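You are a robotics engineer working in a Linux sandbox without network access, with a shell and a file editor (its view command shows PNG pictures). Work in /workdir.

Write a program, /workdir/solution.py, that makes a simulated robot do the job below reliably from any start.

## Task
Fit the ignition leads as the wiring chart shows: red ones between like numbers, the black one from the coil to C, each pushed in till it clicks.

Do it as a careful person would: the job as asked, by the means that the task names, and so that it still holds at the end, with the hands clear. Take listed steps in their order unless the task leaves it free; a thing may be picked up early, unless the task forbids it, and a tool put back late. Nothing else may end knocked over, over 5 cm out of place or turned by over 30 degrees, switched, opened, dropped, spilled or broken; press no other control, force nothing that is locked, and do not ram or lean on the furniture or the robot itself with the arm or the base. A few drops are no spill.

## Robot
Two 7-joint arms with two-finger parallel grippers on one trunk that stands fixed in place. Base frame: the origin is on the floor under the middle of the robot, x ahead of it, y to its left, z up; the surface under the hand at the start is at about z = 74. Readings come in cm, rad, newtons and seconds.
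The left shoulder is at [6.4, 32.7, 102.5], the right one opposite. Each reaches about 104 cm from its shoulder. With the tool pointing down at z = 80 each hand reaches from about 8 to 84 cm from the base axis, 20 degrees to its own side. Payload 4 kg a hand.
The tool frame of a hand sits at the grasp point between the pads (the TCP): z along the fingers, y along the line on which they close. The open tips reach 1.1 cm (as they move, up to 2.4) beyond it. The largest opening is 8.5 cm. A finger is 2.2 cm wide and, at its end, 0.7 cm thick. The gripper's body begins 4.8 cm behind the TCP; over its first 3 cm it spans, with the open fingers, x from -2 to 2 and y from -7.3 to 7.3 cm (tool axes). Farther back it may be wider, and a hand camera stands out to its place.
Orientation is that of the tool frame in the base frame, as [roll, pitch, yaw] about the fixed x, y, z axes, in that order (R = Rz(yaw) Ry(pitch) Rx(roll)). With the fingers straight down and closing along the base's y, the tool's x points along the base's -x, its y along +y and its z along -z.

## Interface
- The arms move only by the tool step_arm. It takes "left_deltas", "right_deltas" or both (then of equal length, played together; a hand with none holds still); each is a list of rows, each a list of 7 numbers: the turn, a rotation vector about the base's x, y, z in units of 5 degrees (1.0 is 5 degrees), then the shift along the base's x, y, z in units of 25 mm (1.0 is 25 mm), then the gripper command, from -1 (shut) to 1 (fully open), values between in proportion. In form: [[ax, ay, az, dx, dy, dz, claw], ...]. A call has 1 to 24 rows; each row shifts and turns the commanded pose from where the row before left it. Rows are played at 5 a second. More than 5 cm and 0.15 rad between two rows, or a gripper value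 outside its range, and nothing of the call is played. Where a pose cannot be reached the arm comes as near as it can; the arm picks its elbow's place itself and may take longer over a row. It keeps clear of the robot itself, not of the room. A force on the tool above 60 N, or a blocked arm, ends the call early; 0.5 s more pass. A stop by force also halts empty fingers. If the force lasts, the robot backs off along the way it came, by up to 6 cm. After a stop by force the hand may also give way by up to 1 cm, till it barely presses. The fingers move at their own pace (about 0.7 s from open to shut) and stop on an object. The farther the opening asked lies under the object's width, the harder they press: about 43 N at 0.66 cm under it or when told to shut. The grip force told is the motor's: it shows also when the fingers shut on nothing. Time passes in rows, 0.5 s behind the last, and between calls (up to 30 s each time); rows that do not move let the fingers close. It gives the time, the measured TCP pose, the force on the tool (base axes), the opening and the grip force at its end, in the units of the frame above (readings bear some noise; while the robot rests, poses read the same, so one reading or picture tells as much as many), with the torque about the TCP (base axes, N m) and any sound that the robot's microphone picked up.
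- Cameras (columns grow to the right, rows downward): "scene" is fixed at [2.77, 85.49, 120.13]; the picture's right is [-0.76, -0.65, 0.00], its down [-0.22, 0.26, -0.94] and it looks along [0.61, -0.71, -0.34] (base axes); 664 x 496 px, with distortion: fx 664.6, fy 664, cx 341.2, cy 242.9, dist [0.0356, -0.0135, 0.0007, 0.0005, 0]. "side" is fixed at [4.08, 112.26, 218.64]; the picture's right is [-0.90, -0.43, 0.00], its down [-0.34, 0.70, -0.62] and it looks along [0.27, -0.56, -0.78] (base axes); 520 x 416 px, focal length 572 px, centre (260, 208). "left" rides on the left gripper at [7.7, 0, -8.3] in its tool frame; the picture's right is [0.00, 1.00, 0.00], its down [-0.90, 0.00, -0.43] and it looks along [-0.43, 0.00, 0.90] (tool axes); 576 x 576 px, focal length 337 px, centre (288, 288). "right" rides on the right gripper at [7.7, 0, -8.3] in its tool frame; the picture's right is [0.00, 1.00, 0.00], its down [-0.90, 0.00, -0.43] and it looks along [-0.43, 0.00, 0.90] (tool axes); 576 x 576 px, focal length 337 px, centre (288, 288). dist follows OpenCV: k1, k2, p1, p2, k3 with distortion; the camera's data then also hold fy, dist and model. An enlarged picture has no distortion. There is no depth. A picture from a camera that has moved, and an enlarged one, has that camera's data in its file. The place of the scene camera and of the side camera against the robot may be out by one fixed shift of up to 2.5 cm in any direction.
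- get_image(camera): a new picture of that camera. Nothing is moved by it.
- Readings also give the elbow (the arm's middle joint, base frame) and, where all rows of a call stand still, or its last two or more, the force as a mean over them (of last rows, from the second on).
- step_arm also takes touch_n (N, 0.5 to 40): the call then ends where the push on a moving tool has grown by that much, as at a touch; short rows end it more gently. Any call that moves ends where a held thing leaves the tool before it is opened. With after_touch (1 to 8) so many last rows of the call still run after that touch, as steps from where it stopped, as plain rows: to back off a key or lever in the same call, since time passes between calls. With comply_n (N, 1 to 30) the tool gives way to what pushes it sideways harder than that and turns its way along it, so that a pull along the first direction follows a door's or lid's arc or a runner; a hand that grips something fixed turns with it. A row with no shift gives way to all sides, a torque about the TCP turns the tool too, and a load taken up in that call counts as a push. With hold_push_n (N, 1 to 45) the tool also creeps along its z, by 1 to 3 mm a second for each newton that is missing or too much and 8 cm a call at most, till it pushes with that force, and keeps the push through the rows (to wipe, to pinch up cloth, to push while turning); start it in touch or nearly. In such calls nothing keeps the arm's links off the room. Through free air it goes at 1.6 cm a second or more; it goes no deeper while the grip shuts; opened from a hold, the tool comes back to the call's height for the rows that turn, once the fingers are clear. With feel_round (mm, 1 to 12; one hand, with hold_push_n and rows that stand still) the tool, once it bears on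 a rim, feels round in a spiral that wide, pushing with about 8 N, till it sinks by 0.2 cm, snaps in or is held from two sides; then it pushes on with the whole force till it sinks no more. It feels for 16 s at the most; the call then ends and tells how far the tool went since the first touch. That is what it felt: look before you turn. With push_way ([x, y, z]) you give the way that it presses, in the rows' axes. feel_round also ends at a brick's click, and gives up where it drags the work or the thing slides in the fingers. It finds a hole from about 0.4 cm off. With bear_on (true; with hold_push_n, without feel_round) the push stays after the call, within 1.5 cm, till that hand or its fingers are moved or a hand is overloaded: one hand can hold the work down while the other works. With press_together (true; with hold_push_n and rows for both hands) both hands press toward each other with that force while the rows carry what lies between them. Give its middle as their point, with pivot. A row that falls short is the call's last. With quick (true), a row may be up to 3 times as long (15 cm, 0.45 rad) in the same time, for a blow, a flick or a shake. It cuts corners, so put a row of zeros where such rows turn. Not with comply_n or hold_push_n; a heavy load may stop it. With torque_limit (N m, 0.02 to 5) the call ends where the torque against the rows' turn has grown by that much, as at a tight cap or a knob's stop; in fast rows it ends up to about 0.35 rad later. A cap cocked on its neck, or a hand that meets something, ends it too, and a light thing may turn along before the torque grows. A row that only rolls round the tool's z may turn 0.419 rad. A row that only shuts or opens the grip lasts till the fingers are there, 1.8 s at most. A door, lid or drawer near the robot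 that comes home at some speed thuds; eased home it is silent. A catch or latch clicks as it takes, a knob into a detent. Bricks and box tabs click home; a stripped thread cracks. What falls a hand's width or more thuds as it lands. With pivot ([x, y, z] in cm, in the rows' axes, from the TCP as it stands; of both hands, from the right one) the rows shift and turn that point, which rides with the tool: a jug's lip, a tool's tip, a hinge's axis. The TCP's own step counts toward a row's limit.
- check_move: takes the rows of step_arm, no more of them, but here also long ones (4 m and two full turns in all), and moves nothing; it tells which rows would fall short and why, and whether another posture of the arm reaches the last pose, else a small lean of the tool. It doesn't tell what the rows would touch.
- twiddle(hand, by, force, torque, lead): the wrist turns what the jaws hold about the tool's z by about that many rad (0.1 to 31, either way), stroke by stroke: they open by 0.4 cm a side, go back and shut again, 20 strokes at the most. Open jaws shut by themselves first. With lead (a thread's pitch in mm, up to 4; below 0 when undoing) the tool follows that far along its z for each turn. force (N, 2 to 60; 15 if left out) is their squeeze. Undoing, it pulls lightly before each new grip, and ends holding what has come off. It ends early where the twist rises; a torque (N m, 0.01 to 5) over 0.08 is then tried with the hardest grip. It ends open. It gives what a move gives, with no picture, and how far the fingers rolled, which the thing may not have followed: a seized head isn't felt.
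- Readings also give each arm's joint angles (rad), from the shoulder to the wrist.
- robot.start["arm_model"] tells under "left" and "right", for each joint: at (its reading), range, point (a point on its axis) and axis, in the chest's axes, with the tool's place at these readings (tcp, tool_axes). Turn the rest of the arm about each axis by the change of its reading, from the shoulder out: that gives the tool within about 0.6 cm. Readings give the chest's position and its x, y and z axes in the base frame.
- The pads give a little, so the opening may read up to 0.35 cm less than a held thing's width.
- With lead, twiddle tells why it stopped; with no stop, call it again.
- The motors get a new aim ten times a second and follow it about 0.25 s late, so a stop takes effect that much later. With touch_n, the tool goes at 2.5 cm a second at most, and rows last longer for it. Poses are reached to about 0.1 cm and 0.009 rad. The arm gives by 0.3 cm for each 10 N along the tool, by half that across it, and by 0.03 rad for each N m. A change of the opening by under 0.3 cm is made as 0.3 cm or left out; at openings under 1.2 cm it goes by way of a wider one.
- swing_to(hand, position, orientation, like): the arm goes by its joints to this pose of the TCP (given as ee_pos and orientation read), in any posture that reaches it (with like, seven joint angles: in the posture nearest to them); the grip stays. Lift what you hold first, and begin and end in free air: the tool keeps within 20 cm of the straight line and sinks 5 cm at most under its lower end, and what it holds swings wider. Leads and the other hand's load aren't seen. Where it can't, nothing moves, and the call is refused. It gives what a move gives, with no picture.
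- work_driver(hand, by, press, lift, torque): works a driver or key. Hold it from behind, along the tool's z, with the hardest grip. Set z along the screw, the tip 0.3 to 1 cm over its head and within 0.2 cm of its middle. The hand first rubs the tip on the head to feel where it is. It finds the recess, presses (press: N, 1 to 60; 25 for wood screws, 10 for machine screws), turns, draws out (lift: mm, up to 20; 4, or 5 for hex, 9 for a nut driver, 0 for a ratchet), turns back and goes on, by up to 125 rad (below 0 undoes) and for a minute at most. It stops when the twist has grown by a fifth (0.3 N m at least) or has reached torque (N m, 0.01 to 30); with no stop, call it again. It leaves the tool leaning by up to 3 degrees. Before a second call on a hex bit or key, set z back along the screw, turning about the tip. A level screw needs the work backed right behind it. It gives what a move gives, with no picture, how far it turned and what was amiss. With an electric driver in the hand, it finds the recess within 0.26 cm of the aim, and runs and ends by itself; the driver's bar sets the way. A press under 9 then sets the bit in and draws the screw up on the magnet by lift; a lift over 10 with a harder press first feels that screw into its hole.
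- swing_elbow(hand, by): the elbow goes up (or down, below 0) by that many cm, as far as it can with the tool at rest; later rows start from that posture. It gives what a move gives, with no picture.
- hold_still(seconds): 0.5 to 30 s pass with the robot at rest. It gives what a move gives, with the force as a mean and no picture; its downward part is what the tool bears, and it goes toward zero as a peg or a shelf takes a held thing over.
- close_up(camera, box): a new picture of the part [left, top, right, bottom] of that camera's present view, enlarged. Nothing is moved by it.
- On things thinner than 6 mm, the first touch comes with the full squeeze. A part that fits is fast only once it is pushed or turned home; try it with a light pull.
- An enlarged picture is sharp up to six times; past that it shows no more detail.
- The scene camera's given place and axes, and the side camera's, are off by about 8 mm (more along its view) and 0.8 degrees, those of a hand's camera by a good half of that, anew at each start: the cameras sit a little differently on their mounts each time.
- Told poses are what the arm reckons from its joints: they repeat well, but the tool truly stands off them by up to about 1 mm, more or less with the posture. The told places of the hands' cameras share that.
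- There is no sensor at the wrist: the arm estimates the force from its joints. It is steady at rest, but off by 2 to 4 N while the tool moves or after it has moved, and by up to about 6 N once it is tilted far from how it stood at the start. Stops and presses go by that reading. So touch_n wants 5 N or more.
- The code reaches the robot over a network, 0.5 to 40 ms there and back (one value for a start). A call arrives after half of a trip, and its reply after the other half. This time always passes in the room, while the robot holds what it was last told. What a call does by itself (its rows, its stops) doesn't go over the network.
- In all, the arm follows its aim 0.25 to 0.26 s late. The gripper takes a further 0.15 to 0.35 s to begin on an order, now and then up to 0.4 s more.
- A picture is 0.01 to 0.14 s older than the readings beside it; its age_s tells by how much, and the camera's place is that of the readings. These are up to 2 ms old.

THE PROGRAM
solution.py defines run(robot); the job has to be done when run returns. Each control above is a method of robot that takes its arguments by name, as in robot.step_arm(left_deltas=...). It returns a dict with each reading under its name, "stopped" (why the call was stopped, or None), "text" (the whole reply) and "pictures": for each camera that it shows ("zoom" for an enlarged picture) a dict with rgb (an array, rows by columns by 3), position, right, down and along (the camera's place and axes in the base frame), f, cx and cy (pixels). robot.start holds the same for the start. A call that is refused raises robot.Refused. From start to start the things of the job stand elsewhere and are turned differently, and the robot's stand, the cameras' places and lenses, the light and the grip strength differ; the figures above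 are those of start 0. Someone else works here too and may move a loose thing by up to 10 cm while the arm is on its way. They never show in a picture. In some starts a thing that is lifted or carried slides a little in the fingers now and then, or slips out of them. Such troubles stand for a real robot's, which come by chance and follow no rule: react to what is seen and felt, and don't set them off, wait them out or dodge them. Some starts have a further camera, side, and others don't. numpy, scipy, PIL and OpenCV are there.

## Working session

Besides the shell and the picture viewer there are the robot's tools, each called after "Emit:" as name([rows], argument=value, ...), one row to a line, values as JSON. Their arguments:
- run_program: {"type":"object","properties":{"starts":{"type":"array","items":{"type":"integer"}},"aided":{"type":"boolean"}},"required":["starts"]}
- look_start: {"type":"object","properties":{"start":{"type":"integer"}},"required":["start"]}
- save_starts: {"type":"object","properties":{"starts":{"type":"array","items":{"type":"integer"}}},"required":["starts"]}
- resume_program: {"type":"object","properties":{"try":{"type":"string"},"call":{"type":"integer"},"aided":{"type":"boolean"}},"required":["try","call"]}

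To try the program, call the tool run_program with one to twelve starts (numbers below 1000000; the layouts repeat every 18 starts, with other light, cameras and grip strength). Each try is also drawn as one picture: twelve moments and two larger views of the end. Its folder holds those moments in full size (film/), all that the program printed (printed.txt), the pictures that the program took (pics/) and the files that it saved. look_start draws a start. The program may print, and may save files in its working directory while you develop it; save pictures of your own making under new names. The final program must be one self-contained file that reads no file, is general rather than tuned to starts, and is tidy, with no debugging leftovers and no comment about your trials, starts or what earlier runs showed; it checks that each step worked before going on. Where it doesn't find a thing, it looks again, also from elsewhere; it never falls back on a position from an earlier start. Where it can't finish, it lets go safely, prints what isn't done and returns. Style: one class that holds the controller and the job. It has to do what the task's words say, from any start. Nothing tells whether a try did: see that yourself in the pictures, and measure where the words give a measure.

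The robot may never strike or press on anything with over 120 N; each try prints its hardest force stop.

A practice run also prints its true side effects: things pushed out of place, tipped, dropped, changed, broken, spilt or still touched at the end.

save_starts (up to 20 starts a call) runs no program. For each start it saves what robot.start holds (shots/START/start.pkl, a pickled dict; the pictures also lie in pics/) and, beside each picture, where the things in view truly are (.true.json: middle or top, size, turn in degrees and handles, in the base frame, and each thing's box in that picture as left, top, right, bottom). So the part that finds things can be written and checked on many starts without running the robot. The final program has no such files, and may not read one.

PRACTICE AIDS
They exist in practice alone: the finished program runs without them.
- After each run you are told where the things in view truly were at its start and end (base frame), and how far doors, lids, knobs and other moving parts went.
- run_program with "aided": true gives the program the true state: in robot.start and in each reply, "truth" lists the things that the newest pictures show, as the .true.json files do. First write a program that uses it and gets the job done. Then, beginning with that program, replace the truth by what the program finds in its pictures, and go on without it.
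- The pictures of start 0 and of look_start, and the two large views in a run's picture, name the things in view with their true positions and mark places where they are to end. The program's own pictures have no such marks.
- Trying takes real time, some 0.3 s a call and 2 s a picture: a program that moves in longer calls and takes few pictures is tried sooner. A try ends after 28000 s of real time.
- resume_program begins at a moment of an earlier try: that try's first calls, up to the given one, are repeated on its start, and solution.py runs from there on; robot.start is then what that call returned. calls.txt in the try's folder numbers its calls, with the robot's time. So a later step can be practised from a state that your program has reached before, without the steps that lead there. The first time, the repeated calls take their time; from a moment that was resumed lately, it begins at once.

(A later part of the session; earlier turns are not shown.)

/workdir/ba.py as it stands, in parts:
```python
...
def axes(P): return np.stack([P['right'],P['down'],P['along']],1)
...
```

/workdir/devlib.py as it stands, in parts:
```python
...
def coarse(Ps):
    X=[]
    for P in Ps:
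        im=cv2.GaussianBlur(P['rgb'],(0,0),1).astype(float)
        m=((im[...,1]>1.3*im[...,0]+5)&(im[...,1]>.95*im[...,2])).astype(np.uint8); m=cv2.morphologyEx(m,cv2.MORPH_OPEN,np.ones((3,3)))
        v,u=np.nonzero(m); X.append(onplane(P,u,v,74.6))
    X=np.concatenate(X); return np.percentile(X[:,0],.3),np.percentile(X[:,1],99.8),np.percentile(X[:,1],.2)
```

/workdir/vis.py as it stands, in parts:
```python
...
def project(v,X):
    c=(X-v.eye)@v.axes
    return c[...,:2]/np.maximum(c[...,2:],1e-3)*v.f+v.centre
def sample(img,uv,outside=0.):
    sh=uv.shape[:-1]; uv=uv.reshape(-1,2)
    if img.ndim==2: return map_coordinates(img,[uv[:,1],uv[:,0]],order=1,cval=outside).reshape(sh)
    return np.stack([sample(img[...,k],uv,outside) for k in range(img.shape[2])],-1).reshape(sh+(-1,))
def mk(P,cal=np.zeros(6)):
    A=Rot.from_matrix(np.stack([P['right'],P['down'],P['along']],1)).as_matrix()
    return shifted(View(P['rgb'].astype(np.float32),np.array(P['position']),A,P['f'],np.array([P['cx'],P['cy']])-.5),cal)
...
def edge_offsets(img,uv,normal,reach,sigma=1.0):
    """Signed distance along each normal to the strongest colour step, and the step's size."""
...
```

```bash
cd /workdir; cat >> vis.py <<'E'
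def flatten(v,img,origin,du,dv,size):
    """The picture laid out flat on the plane origin + column * du + row * dv."""
    K=np.array([[v.f,0,v.centre[0]],[0,v.f,v.centre[1]],[0,0,1]])
    H=K@v.axes.T@np.stack([du,dv,origin-v.eye],1)
    return cv2.warpPerspective(img,H,size,flags=cv2.INTER_LINEAR|cv2.WARP_INVERSE_MAP)
def find_hole(v,near,side,radius,reach):
    up=np.array([0,0,1.]); step=.025; n=int((reach+radius+.3)/step)
    flat=flatten(v,np.log(v.rgb[...,1:].mean(2)+15),near-n*step*(side+up),side*step,up*step,(2*n+1,2*n+1))
    flat=cv2.GaussianBlur(flat,(0,0),1)
    a=np.linspace(0,2*np.pi,24,endpoint=False); ring=np.c_[np.cos(a),np.sin(a)]
    m=int(reach/step)
    def at(o):
        i,j=np.round(o/step).astype(int)+n
        return flat[j-m:j+m+1,i-m:i+m+1]
    sc=np.mean([np.clip(at(r*(radius+.06))-at(r*(radius-.1)),-.5,.3) for r in ring],0)
    j,i=np.unravel_index(np.argmax(sc),sc.shape); c=np.array([i,j])+n-m
    e,s=edge_offsets(flat,c+ring*radius/step,ring,4)
    r=least_squares(lambda x:ring@x[:2]+x[2]-e,np.zeros(3),loss='soft_l1').x
    c=(c+r[:2]-n)*step
    return near+c[0]*side+c[1]*up,sc.max()/.3,radius+r[2]*step
E
cat > t_board.py <<'E'
from vis import *
import pickle
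from devlib import coarse
cals=pickle.load(open('my/cals.pkl','rb'))
Y=np.array([10.5,0,-3,-6,-9,-12,-20.3,-26.3,-32.3,-38.3])
for s in range(9):
  S=pickle.load(open(f'shots/{s}/start.pkl','rb'))
  xs,yl,yr=coarse([S['pictures'][h] for h in('left','right')]); yc=(yl+yr)/2+14.3
  x0=round((xs-49.5)/5)*5+49.5; y0=round((yc-1.8)/5)*5+1.8
  for i,ks in((8,(1,2,3,4)),(9,(6,7,8)),(5,range(6)),(7,range(6,10))):
    P=pickle.load(open(f'runs/007_start{s}/p{i:03d}.pkl','rb')); v=mk(P,cals[s,P['cam']])
    R=[find_hole(v,np.array([x0,y0+Y[k],79]),np.array([0,1.,0]),.47 if k<6 else .66,1.) for k in ks]
    print(s,i,'y',np.array([r[0][1]-y0 for r in R]),'z',np.array([r[0][2]-79 for r in R]),'sc',np.array([r[1] for r in R]),'r %.3f'%np.median([r[2] for r in R]))
E
python3 t_board.py
```

```text
0 8 y [-0.08 -3.07 -6.07 -9.06] z [0.09 0.09 0.09 0.09] sc [1. 1. 1. 1.] r 0.425
0 9 y [-20.26 -26.21 -32.19] z [0.3  0.28 0.24] sc [0.95 1.   1.  ] r 0.648
0 5 y [ 10.62  -0.03  -3.01  -6.    -8.98 -11.97] z [0.27 0.28 0.28 0.28 0.27 0.27] sc [0.96 0.86 0.82 0.94 0.82 0.81] r 0.399
0 7 y [-20.18 -26.15 -32.13 -38.09] z [0.4  0.36 0.33 0.3 ] sc [1. 1. 1. 1.] r 0.634
1 8 y [-0.02 -3.   -5.98 -8.97] z [0.24 0.24 0.25 0.25] sc [0.94 0.97 0.98 0.98] r 0.393
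1 9 y [-20.33 -26.27 -32.25] z [0.15 0.19 0.2 ] sc [0.83 1.   1.  ] r 0.640
1 5 y [ 10.6   -0.03  -3.02  -6.    -8.99 -12.77] z [0.29 0.33 0.35 0.33 0.29 0.83] sc [0.38 0.37 0.39 0.44 0.42 0.34] r 0.377
1 7 y [-20.33 -26.29 -32.24 -38.18] z [0.39 0.42 0.41 0.44] sc [1. 1. 1. 1.] r 0.623
2 8 y [ 0.06 -2.94 -5.93 -8.93] z [0.02 0.02 0.02 0.02] sc [0.99 1.   1.   0.98] r 0.403
2 9 y [-20.28 -26.29 -32.3 ] z [-0.03 -0.03 -0.03] sc [0.97 1.   1.  ] r 0.633
2 5 y [ 10.71   0.02  -2.99  -5.98  -8.98 -12.37] z [-0.    0.    0.01  0.   -0.    0.89] sc [0.43 0.45 0.37 0.54 0.49 0.48] r 0.377
2 7 y [-20.3  -26.32 -32.33 -38.36] z [-0.2  -0.2  -0.2  -0.18] sc [1. 1. 1. 1.] r 0.613
3 8 y [-0.07 -3.08 -6.08 -9.09] z [-0.06 -0.05 -0.05 -0.05] sc [1. 1. 1. 1.] r 0.407
3 9 y [-20.21 -26.25 -32.29] z [-0.19 -0.18 -0.17] sc [1. 1. 1.] r 0.657
3 5 y [ 10.57  -0.15  -3.15  -6.16  -9.18 -12.19] z [-0.19 -0.18 -0.17 -0.16 -0.17 -0.16] sc [0.63 0.7  0.72 0.66 0.69 0.6 ] r 0.384
3 7 y [-20.26 -26.31 -32.37 -38.41] z [-0.44 -0.44 -0.43 -0.4 ] sc [1. 1. 1. 1.] r 0.643
4 8 y [-0.01 -3.02 -6.03 -9.04] z [-0.1  -0.09 -0.08 -0.07] sc [1. 1. 1. 1.] r 0.416
4 9 y [-20.19 -26.24 -32.29] z [-0.19 -0.19 -0.19] sc [1. 1. 1.] r 0.641
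4 5 y [ 10.75  -0.03  -3.05  -6.06  -9.08 -12.1 ] z [-0.32 -0.28 -0.27 -0.25 -0.25 -0.23] sc [0.84 0.9  0.9  0.82 0.86 0.89] r 0.390
4 7 y [-20.11 -26.2  -32.24 -38.28] z [-0.49 -0.48 -0.48 -0.47] sc [1. 1. 1. 1.] r 0.617
5 8 y [-0.07 -3.06 -6.06 -9.06] z [0.11 0.1  0.09 0.08] sc [1.   1.   0.99 0.99] r 0.398
5 9 y [-20.23 -26.28 -32.33] z [-0.23 -0.24 -0.25] sc [1. 1. 1.] r 0.646
5 5 y [ 10.94  -0.18  -3.17  -6.17  -9.17 -12.17] z [0.24 0.1  0.1  0.08 0.06 0.05] sc [0.4  0.54 0.46 0.56 0.5  0.55] r 0.374
5 7 y [-20.25 -26.34 -32.43 -38.51] z [-0.68 -0.69 -0.69 -0.71] sc [1. 1. 1. 1.] r 0.627
6 8 y [ 0.   -3.   -6.   -9.01] z [0.06 0.05 0.05 0.04] sc [1. 1. 1. 1.] r 0.437
6 9 y [-20.16 -26.19 -32.21] z [-0.09 -0.1  -0.11] sc [1. 1. 1.] r 0.639
6 5 y [ 10.59  -0.09  -3.09  -6.09  -9.09 -12.1 ] z [0.06 0.03 0.02 0.01 0.01 0.  ] sc [0.99 0.9  0.89 0.9  0.85 0.87] r 0.409
6 7 y [-20.08 -26.09 -32.14 -38.13] z [-0.11 -0.11 -0.11 -0.12] sc [1. 1. 1. 1.] r 0.617
7 8 y [ 0.03 -2.95 -5.94 -8.92] z [0.14 0.14 0.14 0.15] sc [1. 1. 1. 1.] r 0.409
7 9 y [-20.14 -26.18 -32.2 ] z [-0.05 -0.05 -0.05] sc [1. 1. 1.] r 0.647
7 5 y [ 10.65  -0.01  -3.    -5.98  -8.97 -11.96] z [0.13 0.15 0.15 0.16 0.16 0.18] sc [0.7  0.71 0.62 0.71 0.77 0.7 ] r 0.384
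7 7 y [-20.05 -26.09 -32.11 -38.12] z [-0.19 -0.17 -0.19 -0.17] sc [1. 1. 1. 1.] r 0.631
8 8 y [-0.2  -3.17 -6.15 -9.14] z [0.21 0.21 0.21 0.21] sc [1.   0.99 1.   1.  ] r 0.407
8 9 y [-20.23 -26.24 -32.24] z [0.01 0.03 0.03] sc [1. 1. 1.] r 0.630
8 5 y [ 10.29  -0.29  -3.27  -6.24  -9.21 -12.18] z [0.38 0.4  0.4  0.4  0.4  0.41] sc [0.58 0.64 0.67 0.73 0.76 0.7 ] r 0.385
8 7 y [-20.19 -26.2  -32.17 -38.17] z [0.08 0.12 0.13 0.15] sc [1. 1. 1. 1.] r 0.606
```

```bash
cd /workdir; cat > t_col.py <<'E'
from vis import *
import pickle
np.set_printoptions(precision=2,suppress=True,linewidth=220)
cals=pickle.load(open('my/cals.pkl','rb'))
def tb(t):
    a=np.radians(t['yaw']+90);e=np.radians(t['tilt']-90); return np.array(t['centre'])+[0,0,.04],np.array([np.cos(a)*np.cos(e),np.sin(a)*np.cos(e),np.sin(e)])
if __name__=='__main__':
 for s in range(9):
  for i in(5,7):
    P=pickle.load(open(f'runs/007_start{s}/p{i:03d}.pkl','rb')); v=mk(P,cals[s,P['cam']]); im=cv2.GaussianBlur(v.rgb,(0,0),1)
    B=[];G=[];C=[]
    for t in P['o']['truth']:
        if 'boot' not in t['name']: continue
        c,u=tb(t); uv=project(v,c)
        if not(50<uv[0]<520 and uv[1]<500): continue
        B+=list(sample(im,project(v,c+np.outer(np.linspace(-1.3,.3,5),u))))
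        if 'short' in t['name']: G.append(sample(im,project(v,c+1.65*u)))
        if 'red' in t['name']: C.append(sample(im,project(v,c-4.5*u)))
    W=im[200:500].reshape(-1,3)
    print(s,i,'boot',np.median(B,0).round(),np.max(B).round(),'pin',np.median(G,0).round(),'red',np.median(C,0).round(),'wood',np.median(W,0).round(),'noise %.1f'%np.median(abs(v.rgb-im)[200:500]))
E
python3 t_col.py
```

```text
0 5 boot [72. 66. 67.] 81.0 pin [112.  79.  37.] red [187.  55.  48.] wood [186. 139.  99.] noise 0.8
0 7 boot [71. 68. 68.] 87.0 pin [141. 104.  46.] red [184.  57.  49.] wood [189. 143. 102.] noise 1.4
1 5 boot [55. 56. 56.] 74.0 pin [85. 66. 29.] red [154.  49.  42.] wood [145. 115.  82.] noise 0.8
1 7 boot [43. 41. 41.] 54.0 pin [70. 51. 21.] red [148.  42.  36.] wood [137. 101.  72.] noise 0.6
2 5 boot [49. 49. 56.] 65.0 pin [79. 60. 27.] red [146.  42.  42.] wood [150. 119.  95.] noise 0.6
2 7 boot [46. 47. 53.] 64.0 pin [82. 62. 25.] red [134.  41.  39.] wood [137. 109.  87.] noise 1.3
3 5 boot [67. 67. 67.] 85.0 pin [111.  81.  37.] red [181.  64.  54.] wood [192. 151. 109.] noise 1.1
3 7 boot [68. 67. 68.] 81.0 pin [119.  91.  36.] red [191.  59.  51.] wood [192. 152. 109.] noise 0.7
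4 5 boot [71. 66. 64.] 91.0 pin [103.  70.  23.] red [191.  60.  48.] wood [192. 144. 100.] noise 1.5
4 7 boot [51. 47. 45.] 59.0 pin [92. 68. 26.] red [159.  47.  38.] wood [160. 119.  81.] noise 0.7
5 5 boot [69. 65. 65.] 93.0 pin [123.  88.  34.] red [186.  55.  47.] wood [178. 134.  95.] noise 1.1
5 7 boot [63. 56. 54.] 78.0 pin [136.  96.  43.] red [207.  55.  45.] wood [193. 136.  92.] noise 0.8
6 5 boot [50. 46. 46.] 63.0 pin [80. 58. 19.] red [150.  40.  34.] wood [147. 107.  75.] noise 0.9
6 7 boot [49. 47. 46.] 56.0 pin [97. 72. 29.] red [147.  46.  38.] wood [156. 114.  81.] noise 0.8
7 5 boot [70. 70. 70.] 89.0 pin [117.  90.  40.] red [197.  60.  52.] wood [195. 155. 110.] noise 0.9
7 7 boot [57. 55. 53.] 66.0 pin [106.  81.  32.] red [161.  52.  41.] wood [175. 131.  90.] noise 0.7
8 5 boot [57. 58. 60.] 83.0 pin [94. 77. 43.] red [152.  44.  39.] wood [151. 120.  89.] noise 0.6
8 7 boot [50. 49. 50.] 64.0 pin [101.  81.  38.] red [127.  38.  33.] wood [137. 104.  76.] noise 1.0
```

```bash
cd /workdir; cat > t_shape.py <<'E'
from vis import *
import pickle
cal=pickle.load(open('my/cals.pkl','rb'))[0,'left']
P=pickle.load(open('runs/002_start0/p016.pkl','rb')); v=mk(P,cal); print(v.eye)
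ims=[]
for c,a in(([57.9,15,74.85],0),([58.7,20,74.85],8)):
    u=np.array([np.cos(np.radians(a)),np.sin(np.radians(a)),0]);w=np.array([-u[1],u[0],0]);k=.01
    im=flatten(v,P['rgb'],np.array(c)-4.5*u-1.5*w,u*k,w*k,(900,300))[:,:,::-1].copy()
    for x in range(0,900,50): cv2.line(im,(x,0),(x,20 if x%100==50 else 10),(0,0,0),1)
    ims.append(im)
cv2.imwrite('my/v.png',np.vstack(ims))
E
python3 t_shape.py
```

```text
[ 59.74378362  20.1055784  104.4932387 ]
```

View /workdir/my/v.png

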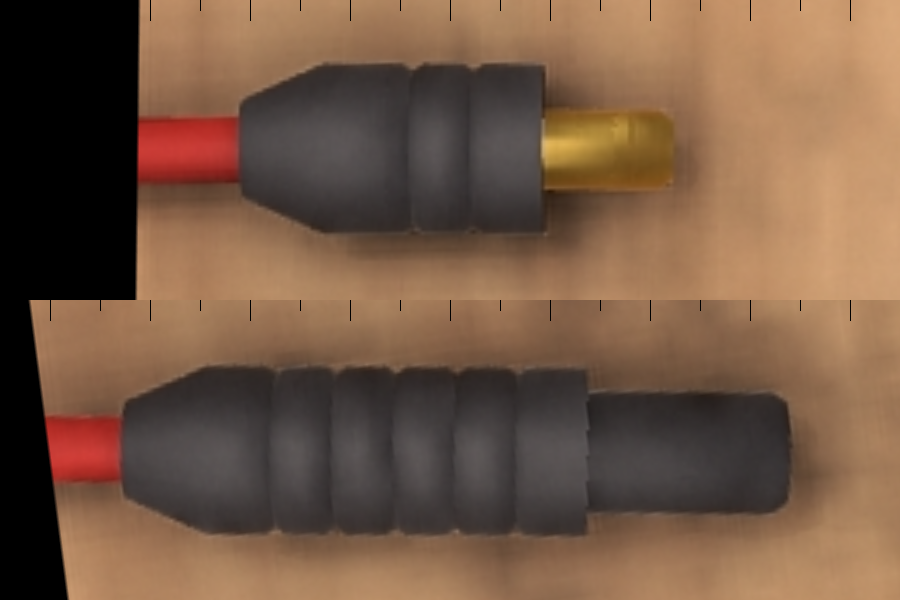

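```bash
cd /workdir && ls && cat vis.py
```

```text
ba.py
devlib.py
kin.py
mont.py
montage.py
montage2.py
my
pics
runs
shots
solution.py
start0
t_board.py
t_col.py
t_pad.py
t_shape.py
tri.py
vis.py
import cv2, numpy as np
from scipy.ndimage import map_coordinates
from scipy.optimize import least_squares
from scipy.spatial.transform import Rotation as Rot
from collections import namedtuple
View=namedtuple('View','rgb eye axes f centre')
def unit(v):
    return v/np.linalg.norm(v,axis=-1,keepdims=True)
def project(v,X):
    c=(X-v.eye)@v.axes
    return c[...,:2]/np.maximum(c[...,2:],1e-3)*v.f+v.centre
def sample(img,uv,outside=0.):
    sh=uv.shape[:-1]; uv=uv.reshape(-1,2)
    if img.ndim==2: return map_coordinates(img,[uv[:,1],uv[:,0]],order=1,cval=outside).reshape(sh)
    return np.stack([sample(img[...,k],uv,outside) for k in range(img.shape[2])],-1).reshape(sh+(-1,))
def mk(P,cal=np.zeros(6)):
    A=Rot.from_matrix(np.stack([P['right'],P['down'],P['along']],1)).as_matrix()
    return shifted(View(P['rgb'].astype(np.float32),np.array(P['position']),A,P['f'],np.array([P['cx'],P['cy']])-.5),cal)
def shifted(v,cal):
    return v._replace(eye=v.eye+v.axes@cal[:3],axes=v.axes@Rot.from_rotvec(cal[3:]).as_matrix())
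def pad_edges(w,zt=2.35,hx=1.1,H=3.75,dy=0):
    P=[];T=[];N=[]
    for s in(-1,1):
        y=s*(w/2+dy)
        for a,b,n,k in(([-hx,y,zt-H+.3],[-hx,y,zt-.5],[0,-s,0],12),([-hx+.4,y,zt],[hx-.3,y,zt],[0,-s,0],8),([hx,y+s*.15,zt],[hx,y+s*.5,zt],[0,0,1],6),([-hx,y+s*.05,zt-H],[-hx,y+s*.15,zt-H],[0,0,-1],4)):
            a,b=np.array(a),np.array(b); P+=list(np.linspace(a,b,k)); T+=[unit(b-a)]*k; N+=[n]*k
    return np.array(P),np.array(T),np.array(N,float)
def edge_offsets(img,uv,normal,reach,sigma=1.0):
    """Signed distance along each normal to the strongest colour step, and the step's size."""
    t=np.arange(-reach-3,reach+3.01,.5)
    from scipy.ndimage import gaussian_filter1d
    prof=sample(img,uv[:,None]+t[:,None]*normal[:,None],np.nan)
    g=gaussian_filter1d(prof,2*sigma,axis=1,order=1,mode='nearest')
    g=np.nan_to_num(np.linalg.norm(g,axis=2) if g.ndim==3 else g)
    k=np.argmax(g[:,6:-6]*(1-.3*(t[6:-6]/reach)**2),1)+6; i=np.arange(len(k))
    a,b,c=g[i,k-1],g[i,k],g[i,k+1]
    return t[k]+.25*np.clip((a-c)/np.minimum(a-2*b+c,-1e-9),-1,1),b
def image_normals(v,X,T,N):
    uv=project(v,X); t=unit(project(v,X+.01*T)-uv); n=np.stack([-t[:,1],t[:,0]],1)
    return uv,n*np.sign(np.sum(n*(project(v,X+.01*N)-uv),1))[:,None]
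def soften(r):
    return np.sign(r)*np.sqrt(np.log1p(r*r))
def calibrate(views,X,T,N):
    v0=views[0]; uv,n=image_normals(v0,X,T,N)
    img=np.mean([v.rgb for v in views],0)
    g=np.arange(-1.3,1.31,.06)
    G=np.stack(np.meshgrid(g,g,np.arange(-1.5,1.51,.15)),-1).reshape(-1,3)
    U=project(v0,X[None]-(G@v0.axes.T)[:,None]); d=v0.f/337*1.5
    br=cv2.GaussianBlur(np.log(img[...,0]+40),(0,0),d/2)
    sc=np.clip(abs(sample(br,U+d*n)-sample(br,U-d*n)),0,.3).mean(1)
    cal=np.r_[G[np.argmax(sc)],0,0,0]
    for reach in(4,2,2):
        uv,n=image_normals(shifted(v0,cal),X,T,N)
        e,s=edge_offsets(img,uv,n,reach)
        def res(c):
            m=np.sum((project(shifted(v0,c),X)-uv)*n,1)
            return np.r_[soften((m-e)*np.minimum(1,s/4)/.4),c[3:]/.004]
        r=least_squares(res,cal,x_scale=[1,1,1,.02,.02,.02]); cal=r.x
    return cal,np.median(abs(r.fun))*.4,sc.max()
def flatten(v,img,origin,du,dv,size):
    """The picture laid out flat on the plane origin + column * du + row * dv."""
    K=np.array([[v.f,0,v.centre[0]],[0,v.f,v.centre[1]],[0,0,1]])
    H=K@v.axes.T@np.stack([du,dv,origin-v.eye],1)
    return cv2.warpPerspective(img,H,size,flags=cv2.INTER_LINEAR|cv2.WARP_INVERSE_MAP)
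def find_hole(v,near,side,radius,reach):
    up=np.array([0,0,1.]); step=.025; n=int((reach+radius+.3)/step)
    flat=flatten(v,np.log(v.rgb[...,1:].mean(2)+15),near-n*step*(side+up),side*step,up*step,(2*n+1,2*n+1))
    flat=cv2.GaussianBlur(flat,(0,0),1)
    a=np.linspace(0,2*np.pi,24,endpoint=False); ring=np.c_[np.cos(a),np.sin(a)]
    m=int(reach/step)
    def at(o):
        i,j=np.round(o/step).astype(int)+n
        return flat[j-m:j+m+1,i-m:i+m+1]
    sc=np.mean([np.clip(at(r*(radius+.06))-at(r*(radius-.1)),-.5,.3) for r in ring],0)
    j,i=np.unravel_index(np.argmax(sc),sc.shape); c=np.array([i,j])+n-m
    e,s=edge_offsets(flat,c+ring*radius/step,ring,4)
    r=least_squares(lambda x:ring@x[:2]+x[2]-e,np.zeros(3),loss='soft_l1').x
    c=(c+r[:2]-n)*step
    return near+c[0]*side+c[1]*up,sc.max()/.3,radius+r[2]*step
```

```bash
cd /workdir && cat devlib.py mont.py t_col.py solution.py && ls runs runs/007_start0 && nproc
```

```text
import numpy as np, cv2, pickle, time
np.set_printoptions(precision=2,suppress=True,linewidth=200)
from scipy.spatial.transform import Rotation as Rot
R0=np.diag([-1.,1.,-1.])
def tool(pitch=0,yaw=0,roll=0):
    # pitch>0: fingers point forward
    return Rot.from_euler('z',yaw,degrees=True).as_matrix()@Rot.from_euler('x',roll,degrees=True).as_matrix()@Rot.from_euler('y',-pitch,degrees=True).as_matrix()@R0
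class Dev:
    def __init__(s,robot):
        s.r=robot; s.st=robot.start; s.claw={h:min(1,s.st[h+'_width']/4.25-1) for h in('left','right')}; s.n=0; s.log=[]
    def pose(s,h):
        return np.array(s.st[h+'_ee_pos']),Rot.from_euler('xyz',s.st[h+'_orientation']).as_matrix()
    def go(s,h,p=None,R=None,w=None,step=4.0,rest=1,**kw):
        p0,Ra=s.pose(h)
        p=p0 if p is None else np.array(p,float); R=Ra if R is None else R
        if w is not None: s.claw[h]=float(np.clip(w/4.25-1,-1,1))
        rv=Rot.from_matrix(R@Ra.T).as_rotvec(); d=p-p0
        n=int(max(1,np.ceil(np.linalg.norm(d)/step),np.ceil(np.linalg.norm(rv)/0.13)))
        rows=[list(np.degrees(rv)/5/n)+list(d/2.5/n)+[s.claw[h]]]*n+[[0]*6+[s.claw[h]]]*rest
        while rows:
            s.st=s.r.step_arm(**{h+'_deltas':rows[:24]},**kw); rows=rows[24:]
            if s.st['stopped']: print('STOP',s.st['stopped']); break
        q,Q=s.pose(h)
        print(h,'t',s.st['t'],'at',q,'err',np.round(q-p,2),np.round(np.degrees(Rot.from_matrix(Q@R.T).as_rotvec()),2),'F',s.st[h+'_contact_force'],'w',s.st[h+'_width'],s.st[h+'_grasp_force'],'T',s.st[h+'_wrist_torque'],s.extra())
        return s.st
    def extra(s):
        return [l for l in s.st['text'].split('\n') if not l.startswith(('left_','right_','chest','t:')) and 'joints allow' not in l]
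    def truth(s):
        o=s.r.get_image(camera='scene'); return [(t['name'][:9],t['centre'],t['yaw'],t['tilt']) for t in o['truth'] if 'boot' in t['name']]
    def pic(s,c,box=None,tag=''):
        o=s.r.get_image(camera=c) if box is None else s.r.close_up(camera=c,box=[int(b) for b in box])
        P=dict(list(o['pictures'].values())[0]); P['st']={k:v for k,v in s.st.items() if k not in('pictures',)}; P['o']={k:v for k,v in o.items() if k!='pictures'}; P['cam']=c; P['box']=box; P['tag']=tag
        pickle.dump(P,open(f'p{s.n:03d}.pkl','wb')); s.n+=1
        return P
def proj(P,X):
    d=np.array(X,float)-P['position']; z=d@P['along']
    return np.stack([P['cx']+P['f']*(d@P['right'])/z,P['cy']+P['f']*(d@P['down'])/z],-1)
def onplane(P,u,v,z):
    d=P['along']+np.outer((u+.5-P['cx'])/P['f'],P['right'])+np.outer((v+.5-P['cy'])/P['f'],P['down'])
    return P['position']+d*((z-P['position'][2])/d[:,2])[:,None]
def coarse(Ps):
    X=[]
    for P in Ps:
        im=cv2.GaussianBlur(P['rgb'],(0,0),1).astype(float)
        m=((im[...,1]>1.3*im[...,0]+5)&(im[...,1]>.95*im[...,2])).astype(np.uint8); m=cv2.morphologyEx(m,cv2.MORPH_OPEN,np.ones((3,3)))
        v,u=np.nonzero(m); X.append(onplane(P,u,v,74.6))
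    X=np.concatenate(X); return np.percentile(X[:,0],.3),np.percentile(X[:,1],99.8),np.percentile(X[:,1],.2)
import sys,pickle,numpy as np,cv2,glob
def mont(files,out,cols=3,size=None,flip=True):
    ims=[]
    for f in files:
        if f.endswith('pkl'):
            P=pickle.load(open(f,'rb')); im=P['rgb'][:,:,::-1]
            if P['cam'] in('left','right') and flip: im=im[::-1,::-1]
        else: im=cv2.imread(f)
        s=size or 576
        k=s/max(im.shape[:2]); im=cv2.resize(im,None,fx=k,fy=k,interpolation=cv2.INTER_AREA)
        c=np.zeros((s,s,3),np.uint8); c[:im.shape[0],:im.shape[1]]=im[:s,:s]
        cv2.putText(c,f.split('/')[-1][:-4],(5,20),0,0.6,(0,255,0),2); ims.append(c)
    while len(ims)%cols: ims.append(ims[0]*0)
    cv2.imwrite(out,np.vstack([np.hstack(ims[i:i+cols]) for i in range(0,len(ims),cols)]))
if __name__=='__main__':
    d=sys.argv[1]; cols=int(sys.argv[2]); size=int(sys.argv[3])
    mont([f'{d}/p{int(i):03d}.pkl' for i in sys.argv[4:]],'my/v.png',cols,size)
from vis import *
import pickle
np.set_printoptions(precision=2,suppress=True,linewidth=220)
cals=pickle.load(open('my/cals.pkl','rb'))
def tb(t):
    a=np.radians(t['yaw']+90);e=np.radians(t['tilt']-90); return np.array(t['centre'])+[0,0,.04],np.array([np.cos(a)*np.cos(e),np.sin(a)*np.cos(e),np.sin(e)])
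if __name__=='__main__':
 for s in range(9):
  for i in(5,7):
    P=pickle.load(open(f'runs/007_start{s}/p{i:03d}.pkl','rb')); v=mk(P,cals[s,P['cam']]); im=cv2.GaussianBlur(v.rgb,(0,0),1)
    B=[];G=[];C=[]
    for t in P['o']['truth']:
        if 'boot' not in t['name']: continue
        c,u=tb(t); uv=project(v,c)
        if not(50<uv[0]<520 and uv[1]<500): continue
        B+=list(sample(im,project(v,c+np.outer(np.linspace(-1.3,.3,5),u))))
        if 'short' in t['name']: G.append(sample(im,project(v,c+1.65*u)))
        if 'red' in t['name']: C.append(sample(im,project(v,c-4.5*u)))
    W=im[200:500].reshape(-1,3)
    print(s,i,'boot',np.median(B,0).round(),np.max(B).round(),'pin',np.median(G,0).round(),'red',np.median(C,0).round(),'wood',np.median(W,0).round(),'noise %.1f'%np.median(abs(v.rgb-im)[200:500]))
import numpy as np, cv2, pickle, time
np.set_printoptions(precision=2,suppress=True,linewidth=200)
from scipy.spatial.transform import Rotation as Rot
R0=np.diag([-1.,1.,-1.])
def tool(pitch=0,yaw=0,roll=0):
    # pitch>0: fingers point forward
    return Rot.from_euler('z',yaw,degrees=True).as_matrix()@Rot.from_euler('x',roll,degrees=True).as_matrix()@Rot.from_euler('y',-pitch,degrees=True).as_matrix()@R0
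class Dev:
    def __init__(s,robot):
        s.r=robot; s.st=robot.start; s.claw={h:min(1,s.st[h+'_width']/4.25-1) for h in('left','right')}; s.n=0; s.log=[]
    def pose(s,h):
        return np.array(s.st[h+'_ee_pos']),Rot.from_euler('xyz',s.st[h+'_orientation']).as_matrix()
    def go(s,h,p=None,R=None,w=None,step=4.0,rest=1,**kw):
        p0,Ra=s.pose(h)
        p=p0 if p is None else np.array(p,float); R=Ra if R is None else R
        if w is not None: s.claw[h]=float(np.clip(w/4.25-1,-1,1))
        rv=Rot.from_matrix(R@Ra.T).as_rotvec(); d=p-p0
        n=int(max(1,np.ceil(np.linalg.norm(d)/step),np.ceil(np.linalg.norm(rv)/0.13)))
        rows=[list(np.degrees(rv)/5/n)+list(d/2.5/n)+[s.claw[h]]]*n+[[0]*6+[s.claw[h]]]*rest
        while rows:
            s.st=s.r.step_arm(**{h+'_deltas':rows[:24]},**kw); rows=rows[24:]
            if s.st['stopped']: print('STOP',s.st['stopped']); break
        q,Q=s.pose(h)
        print(h,'t',s.st['t'],'at',q,'err',np.round(q-p,2),np.round(np.degrees(Rot.from_matrix(Q@R.T).as_rotvec()),2),'F',s.st[h+'_contact_force'],'w',s.st[h+'_width'],s.st[h+'_grasp_force'],'T',s.st[h+'_wrist_torque'],s.extra())
        return s.st
    def extra(s):
        return [l for l in s.st['text'].split('\n') if not l.startswith(('left_','right_','chest','t:')) and 'joints allow' not in l]
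    def truth(s):
        o=s.r.get_image(camera='scene'); return [(t['name'][:9],t['centre'],t['yaw'],t['tilt']) for t in o['truth'] if 'boot' in t['name']]
    def pic(s,c,box=None,tag=''):
        o=s.r.get_image(camera=c) if box is None else s.r.close_up(camera=c,box=[int(b) for b in box])
        P=dict(list(o['pictures'].values())[0]); P['st']={k:v for k,v in s.st.items() if k not in('pictures',)}; P['o']={k:v for k,v in o.items() if k!='pictures'}; P['cam']=c; P['box']=box; P['tag']=tag
        pickle.dump(P,open(f'p{s.n:03d}.pkl','wb')); s.n+=1
        return P
def proj(P,X):
    d=np.array(X,float)-P['position']; z=d@P['along']
    return np.stack([P['cx']+P['f']*(d@P['right'])/z,P['cy']+P['f']*(d@P['down'])/z],-1)
def onplane(P,u,v,z):
    d=P['along']+np.outer((u+.5-P['cx'])/P['f'],P['right'])+np.outer((v+.5-P['cy'])/P['f'],P['down'])
    return P['position']+d*((z-P['position'][2])/d[:,2])[:,None]
def coarse(Ps):
    X=[]
    for P in Ps:
        im=cv2.GaussianBlur(P['rgb'],(0,0),1).astype(float)
        m=((im[...,1]>1.3*im[...,0]+5)&(im[...,1]>.95*im[...,2])).astype(np.uint8); m=cv2.morphologyEx(m,cv2.MORPH_OPEN,np.ones((3,3)))
        v,u=np.nonzero(m); X.append(onplane(P,u,v,74.6))
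    X=np.concatenate(X); return np.percentile(X[:,0],.3),np.percentile(X[:,1],99.8),np.percentile(X[:,1],.2)
import io,contextlib
def run(robot):
  buf=io.StringIO()
  with contextlib.redirect_stdout(buf):
    d=Dev(robot)
    xs,yl,yr=coarse([robot.start['pictures'][h] for h in('left','right')]); yc=(yl+yr)/2+14.3
    B=[-.5,.7,-1.1,1.6,.6-np.pi,-1.4,2.3-np.pi]
    for h,y in(('left',22),('right',-50)):
        d.st=robot.swing_to(hand=h,position=[xs-19,yc+y,106],orientation=[np.pi,0,np.pi],like=B); print(d.st['t'],d.st[h+'_joint angles'],d.extra())
        d.pic(h,tag='s1'); d.pic(h,[98,0,478,380],tag='s')
    for h,y in(('left',-3),('right',-27)):
        d.go(h,[xs-19,yc+y,106],tool(0))
    for h in('left','right'): d.pic(h,tag='s1'); d.pic(h,[98,0,478,380],tag='s')
    for h,y in(('left',-1),('right',-29)):
        d.go(h,[xs-11,yc+y,92],tool(0))
        d.pic(h,[138,200,438,500],tag='b')
    for h in('left','right'):
        d.go(h,d.pose(h)[0]+[-8,0,-6],w=2.8,rest=3); d.pic(h,[208,290,368,450],tag='pad')
  open('log.txt','w').write(buf.getvalue())
runs:
002_start0
003_start0
004_start0
005_start0
006_start0
007_start0
007_start1
007_start2
007_start3
007_start4
007_start5
007_start6
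007_start7
007_start8

runs/007_start0:
calls.txt
film
film.png
log.txt
p000.pkl
p001.pkl
p002.pkl
p003.pkl
p004.pkl
p005.pkl
p006.pkl
p007.pkl
p008.pkl
p009.pkl
p010.pkl
p011.pkl
pics
printed.txt
solution.py
2
```

```bash
cd /workdir && ls shots/1 shots/1/pics && python3 - <<'E'
import cv2,numpy as np,glob
ims=[]
for s in range(18):
    f=sorted(glob.glob(f'shots/{s}/pics/*left.png'))[0]; g=sorted(glob.glob(f'shots/{s}/pics/*right.png'))[0]
print(f,g)
import json
print(open(glob.glob('shots/1/pics/*scene.true.json')[0]).read()[:3000])
E
```

```text
shots/1:
pics
start.pkl

shots/1/pics:
000_left.json
000_left.png
000_left.true.json
000_right.json
000_right.png
000_right.true.json
000_scene.json
000_scene.png
000_scene.true.json
000_side.json
000_side.png
000_side.true.json
shots/17/pics/000_left.png shots/17/pics/000_right.png
{"time_s": 0.0, "things": [{"name": "coil lead", "centre": [27.3, 27.0, 74.4], "corners": [[22.6, 24.6, 74.3], [33.9, 20.6, 74.8], [35.2, 31.7, 74.8], [23.1, 30.6, 74.3]], "top_z": 74.8, "box": [290, 409, 431, 486]}, {"name": "short black lead boot", "centre": [37.1, 31.5, 74.8], "size": [1.7, 1.7, 4.3], "yaw": -97.0, "tilt": 90, "foot_top_z": [73.7, 75.9], "box": [250, 451, 293, 472]}, {"name": "short black lead boot", "centre": [35.8, 20.4, 74.8], "size": [1.7, 1.7, 4.3], "yaw": -97.0, "tilt": 90, "foot_top_z": [73.7, 75.9], "box": [291, 401, 327, 418]}, {"name": "plug lead", "centre": [26.5, 20.9, 74.6], "corners": [[21.6, 24.5, 75.0], [20.1, 17.2, 74.5], [34.8, 15.6, 74.8], [36.2, 26.3, 74.8]], "top_z": 75.0, "box": [294, 388, 454, 448]}, {"name": "short red lead boot", "centre": [38.1, 26.3, 74.8], "size": [1.7, 1.7, 4.3], "yaw": -89.0, "tilt": 90, "foot_top_z": [73.7, 75.9], "box": [255, 424, 295, 443]}, {"name": "long red lead boot", "centre":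 [37.9, 15.7, 74.8], "size": [1.7, 1.7, 6.6], "yaw": -88.0, "tilt": 90, "foot_top_z": [73.7, 75.9], "box": [274, 382, 327, 398]}, {"name": "plug lead", "centre": [28.0, 8.3, 74.4], "corners": [[20.8, 6.9, 74.3], [34.0, 0.1, 74.8], [39.0, 10.3, 74.8], [24.6, 13.4, 74.3]], "top_z": 74.8, "box": [302, 342, 444, 397]}, {"name": "short red lead boot", "centre": [40.9, 9.7, 74.8], "size": [1.7, 1.7, 4.3], "yaw": -108.0, "tilt": 90, "foot_top_z": [73.7, 75.9], "box": [275, 360, 305, 376]}, {"name": "long red lead boot", "centre": [36.9, -0.8, 74.8], "size": [1.7, 1.7, 6.6], "yaw": -108.0, "tilt": 90, "foot_top_z": [73.7, 75.9], "box": [313, 333, 354, 349]}, {"name": "plug lead", "centre": [28.3, -8.9, 74.4], "corners": [[21.6, -11.5, 74.3], [34.8, -16.6, 74.8], [39.1, -6.2, 74.8], [24.6, -4.0, 74.3]], "top_z": 74.8, "box": [327, 306, 444, 344]}, {"name": "short red lead boot", "centre": [41.0, -6.7, 74.8], "size": [1.7, 1.7, 4.3], "yaw": -105.0, "tilt": 90, "foot_top_z": [73.7, 75.9], "box": [302, 319, 328, 331]}, {"name": "long red lead boot", "centre": [37.8, -17.4, 74.8], "size": [1.7, 1.7, 6.6], "yaw": -104.0, "tilt": 90, "foot_top_z": [73.7, 75.9], "box": [328, 298, 365, 311]}, {"name": "plug lead", "centre": [41.7, -33.1, 74.4], "corners": [[36.5, -29.8, 74.3], [35.7, -37.3, 74.3], [50.5, -38.1, 74.8], [50.9, -26.8, 74.8]], "top_z": 74.8, "box": [288, 267, 377, 290]}, {"name": "short red lead boot", "centre": [52.8, -26.6, 74.8], "size": [1.7, 1.7, 4.3], "yaw": -84.0, "tilt": 90, "foot_top_z": [73.7, 75.9], "box": [281, 280, 289, 289]}, {"name": "long red lead boot", "centre": [53.6, -37.8, 74.8], "size": [1.7, 1.7, 6.6], "yaw": -84.0, "tilt": 90, "foot_top_z": [73.7, 75.9], "box": [280, 264, 305, 273]}, {"name": "wiring chart", "centre": [79.6, -1.8, 87.3], "size": [42.0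, 19.3, 26.5], "yaw": -90.0, "tilt": 0, "foot_top_z": [74.0, 100.5], "box": [-1, 146, 181, 383]}]}
```

View /workdir/start0/pics/000_side.png

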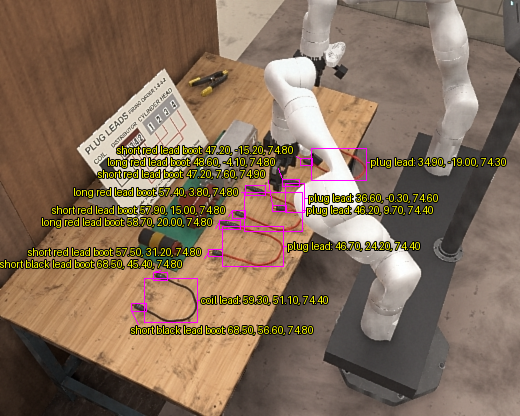

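```bash
cd /workdir && cat > lay.py <<'E'
import json,glob,pickle,numpy as np,cv2
from devlib import coarse
def layout(s):
    best={}
    T=max((json.load(open(f))['things'] for f in glob.glob(f'shots/{s}/pics/*.true.json')),key=len)
    st=pickle.load(open(f'shots/{s}/start.pkl','rb'))
    xs,yl,yr=coarse([st['pictures'][h] for h in('left','right')]); yc=(yl+yr)/2+14.3
    xs=round((xs-49.5)/5)*5+49.5; yc=round((yc-6.8)/5)*5+6.75
    return T,xs,yc
if __name__=='__main__':
  ims=[]
  for s in range(18):
    T,xs,yc=layout(s); k=4.4
    im=np.full((int(42*k),int(100*k),3),255,np.uint8)
    f=lambda p:(int((yc+36-p[1])*k),int((xs+7-p[0])*k))
    for y in(10.7,0,-3,-6,-9,-12,-20.2,-26.2,-32.2,-38.2): cv2.circle(im,f([xs,yc+y]),4,(0,150,0),-1)
    n=0
    for i,t in enumerate(T):
        if 'boot' in t['name']:
            n+=1
            a=np.radians(t['yaw']+90);u=np.array([np.cos(a),np.sin(a)]);c=np.array(t['centre'][:2]);L=t['size'][2]/2-.5
            cv2.line(im,f(c-L*u),f(c+L*u),(0,0,0) if 'black' in t['name'] else (200,0,0) if 'long' in t['name'] else (0,0,220),6)
        if t['name'] in('plug lead','coil lead') and i+2<len(T):
            A,B=T[i+1],T[i+2];P=[]
            for b in(A,B):
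                a=np.radians(b['yaw']+90);u=np.array([np.cos(a),np.sin(a)]);c=np.array(b['centre'][:2])-u*b['size'][2]/2;P.append((c,u))
            h=21 if 'plug' in t['name'] else 16
            q=np.linspace(0,1,30)[:,None];C=(1-q)**3*P[0][0]+3*(1-q)**2*q*(P[0][0]-h*P[0][1])+3*(1-q)*q*q*(P[1][0]-h*P[1][1])+q**3*P[1][0]
            cv2.polylines(im,[np.array([f(c) for c in C])],False,(0,0,220) if 'plug' in t['name'] else (0,0,0),1,cv2.LINE_AA)
    cv2.putText(im,f'{s} xs{xs} yc{yc} n{n}',(3,14),0,.45,(0,0,0),1); cv2.rectangle(im,(0,0),im.shape[1::-1],(128,128,128),1)
    ims.append(im)
  cv2.imwrite('my/v.png',np.vstack([np.hstack(ims[i:i+3]) for i in range(0,18,3)]))
E
python3 lay.py
```

```text
(no output)
```

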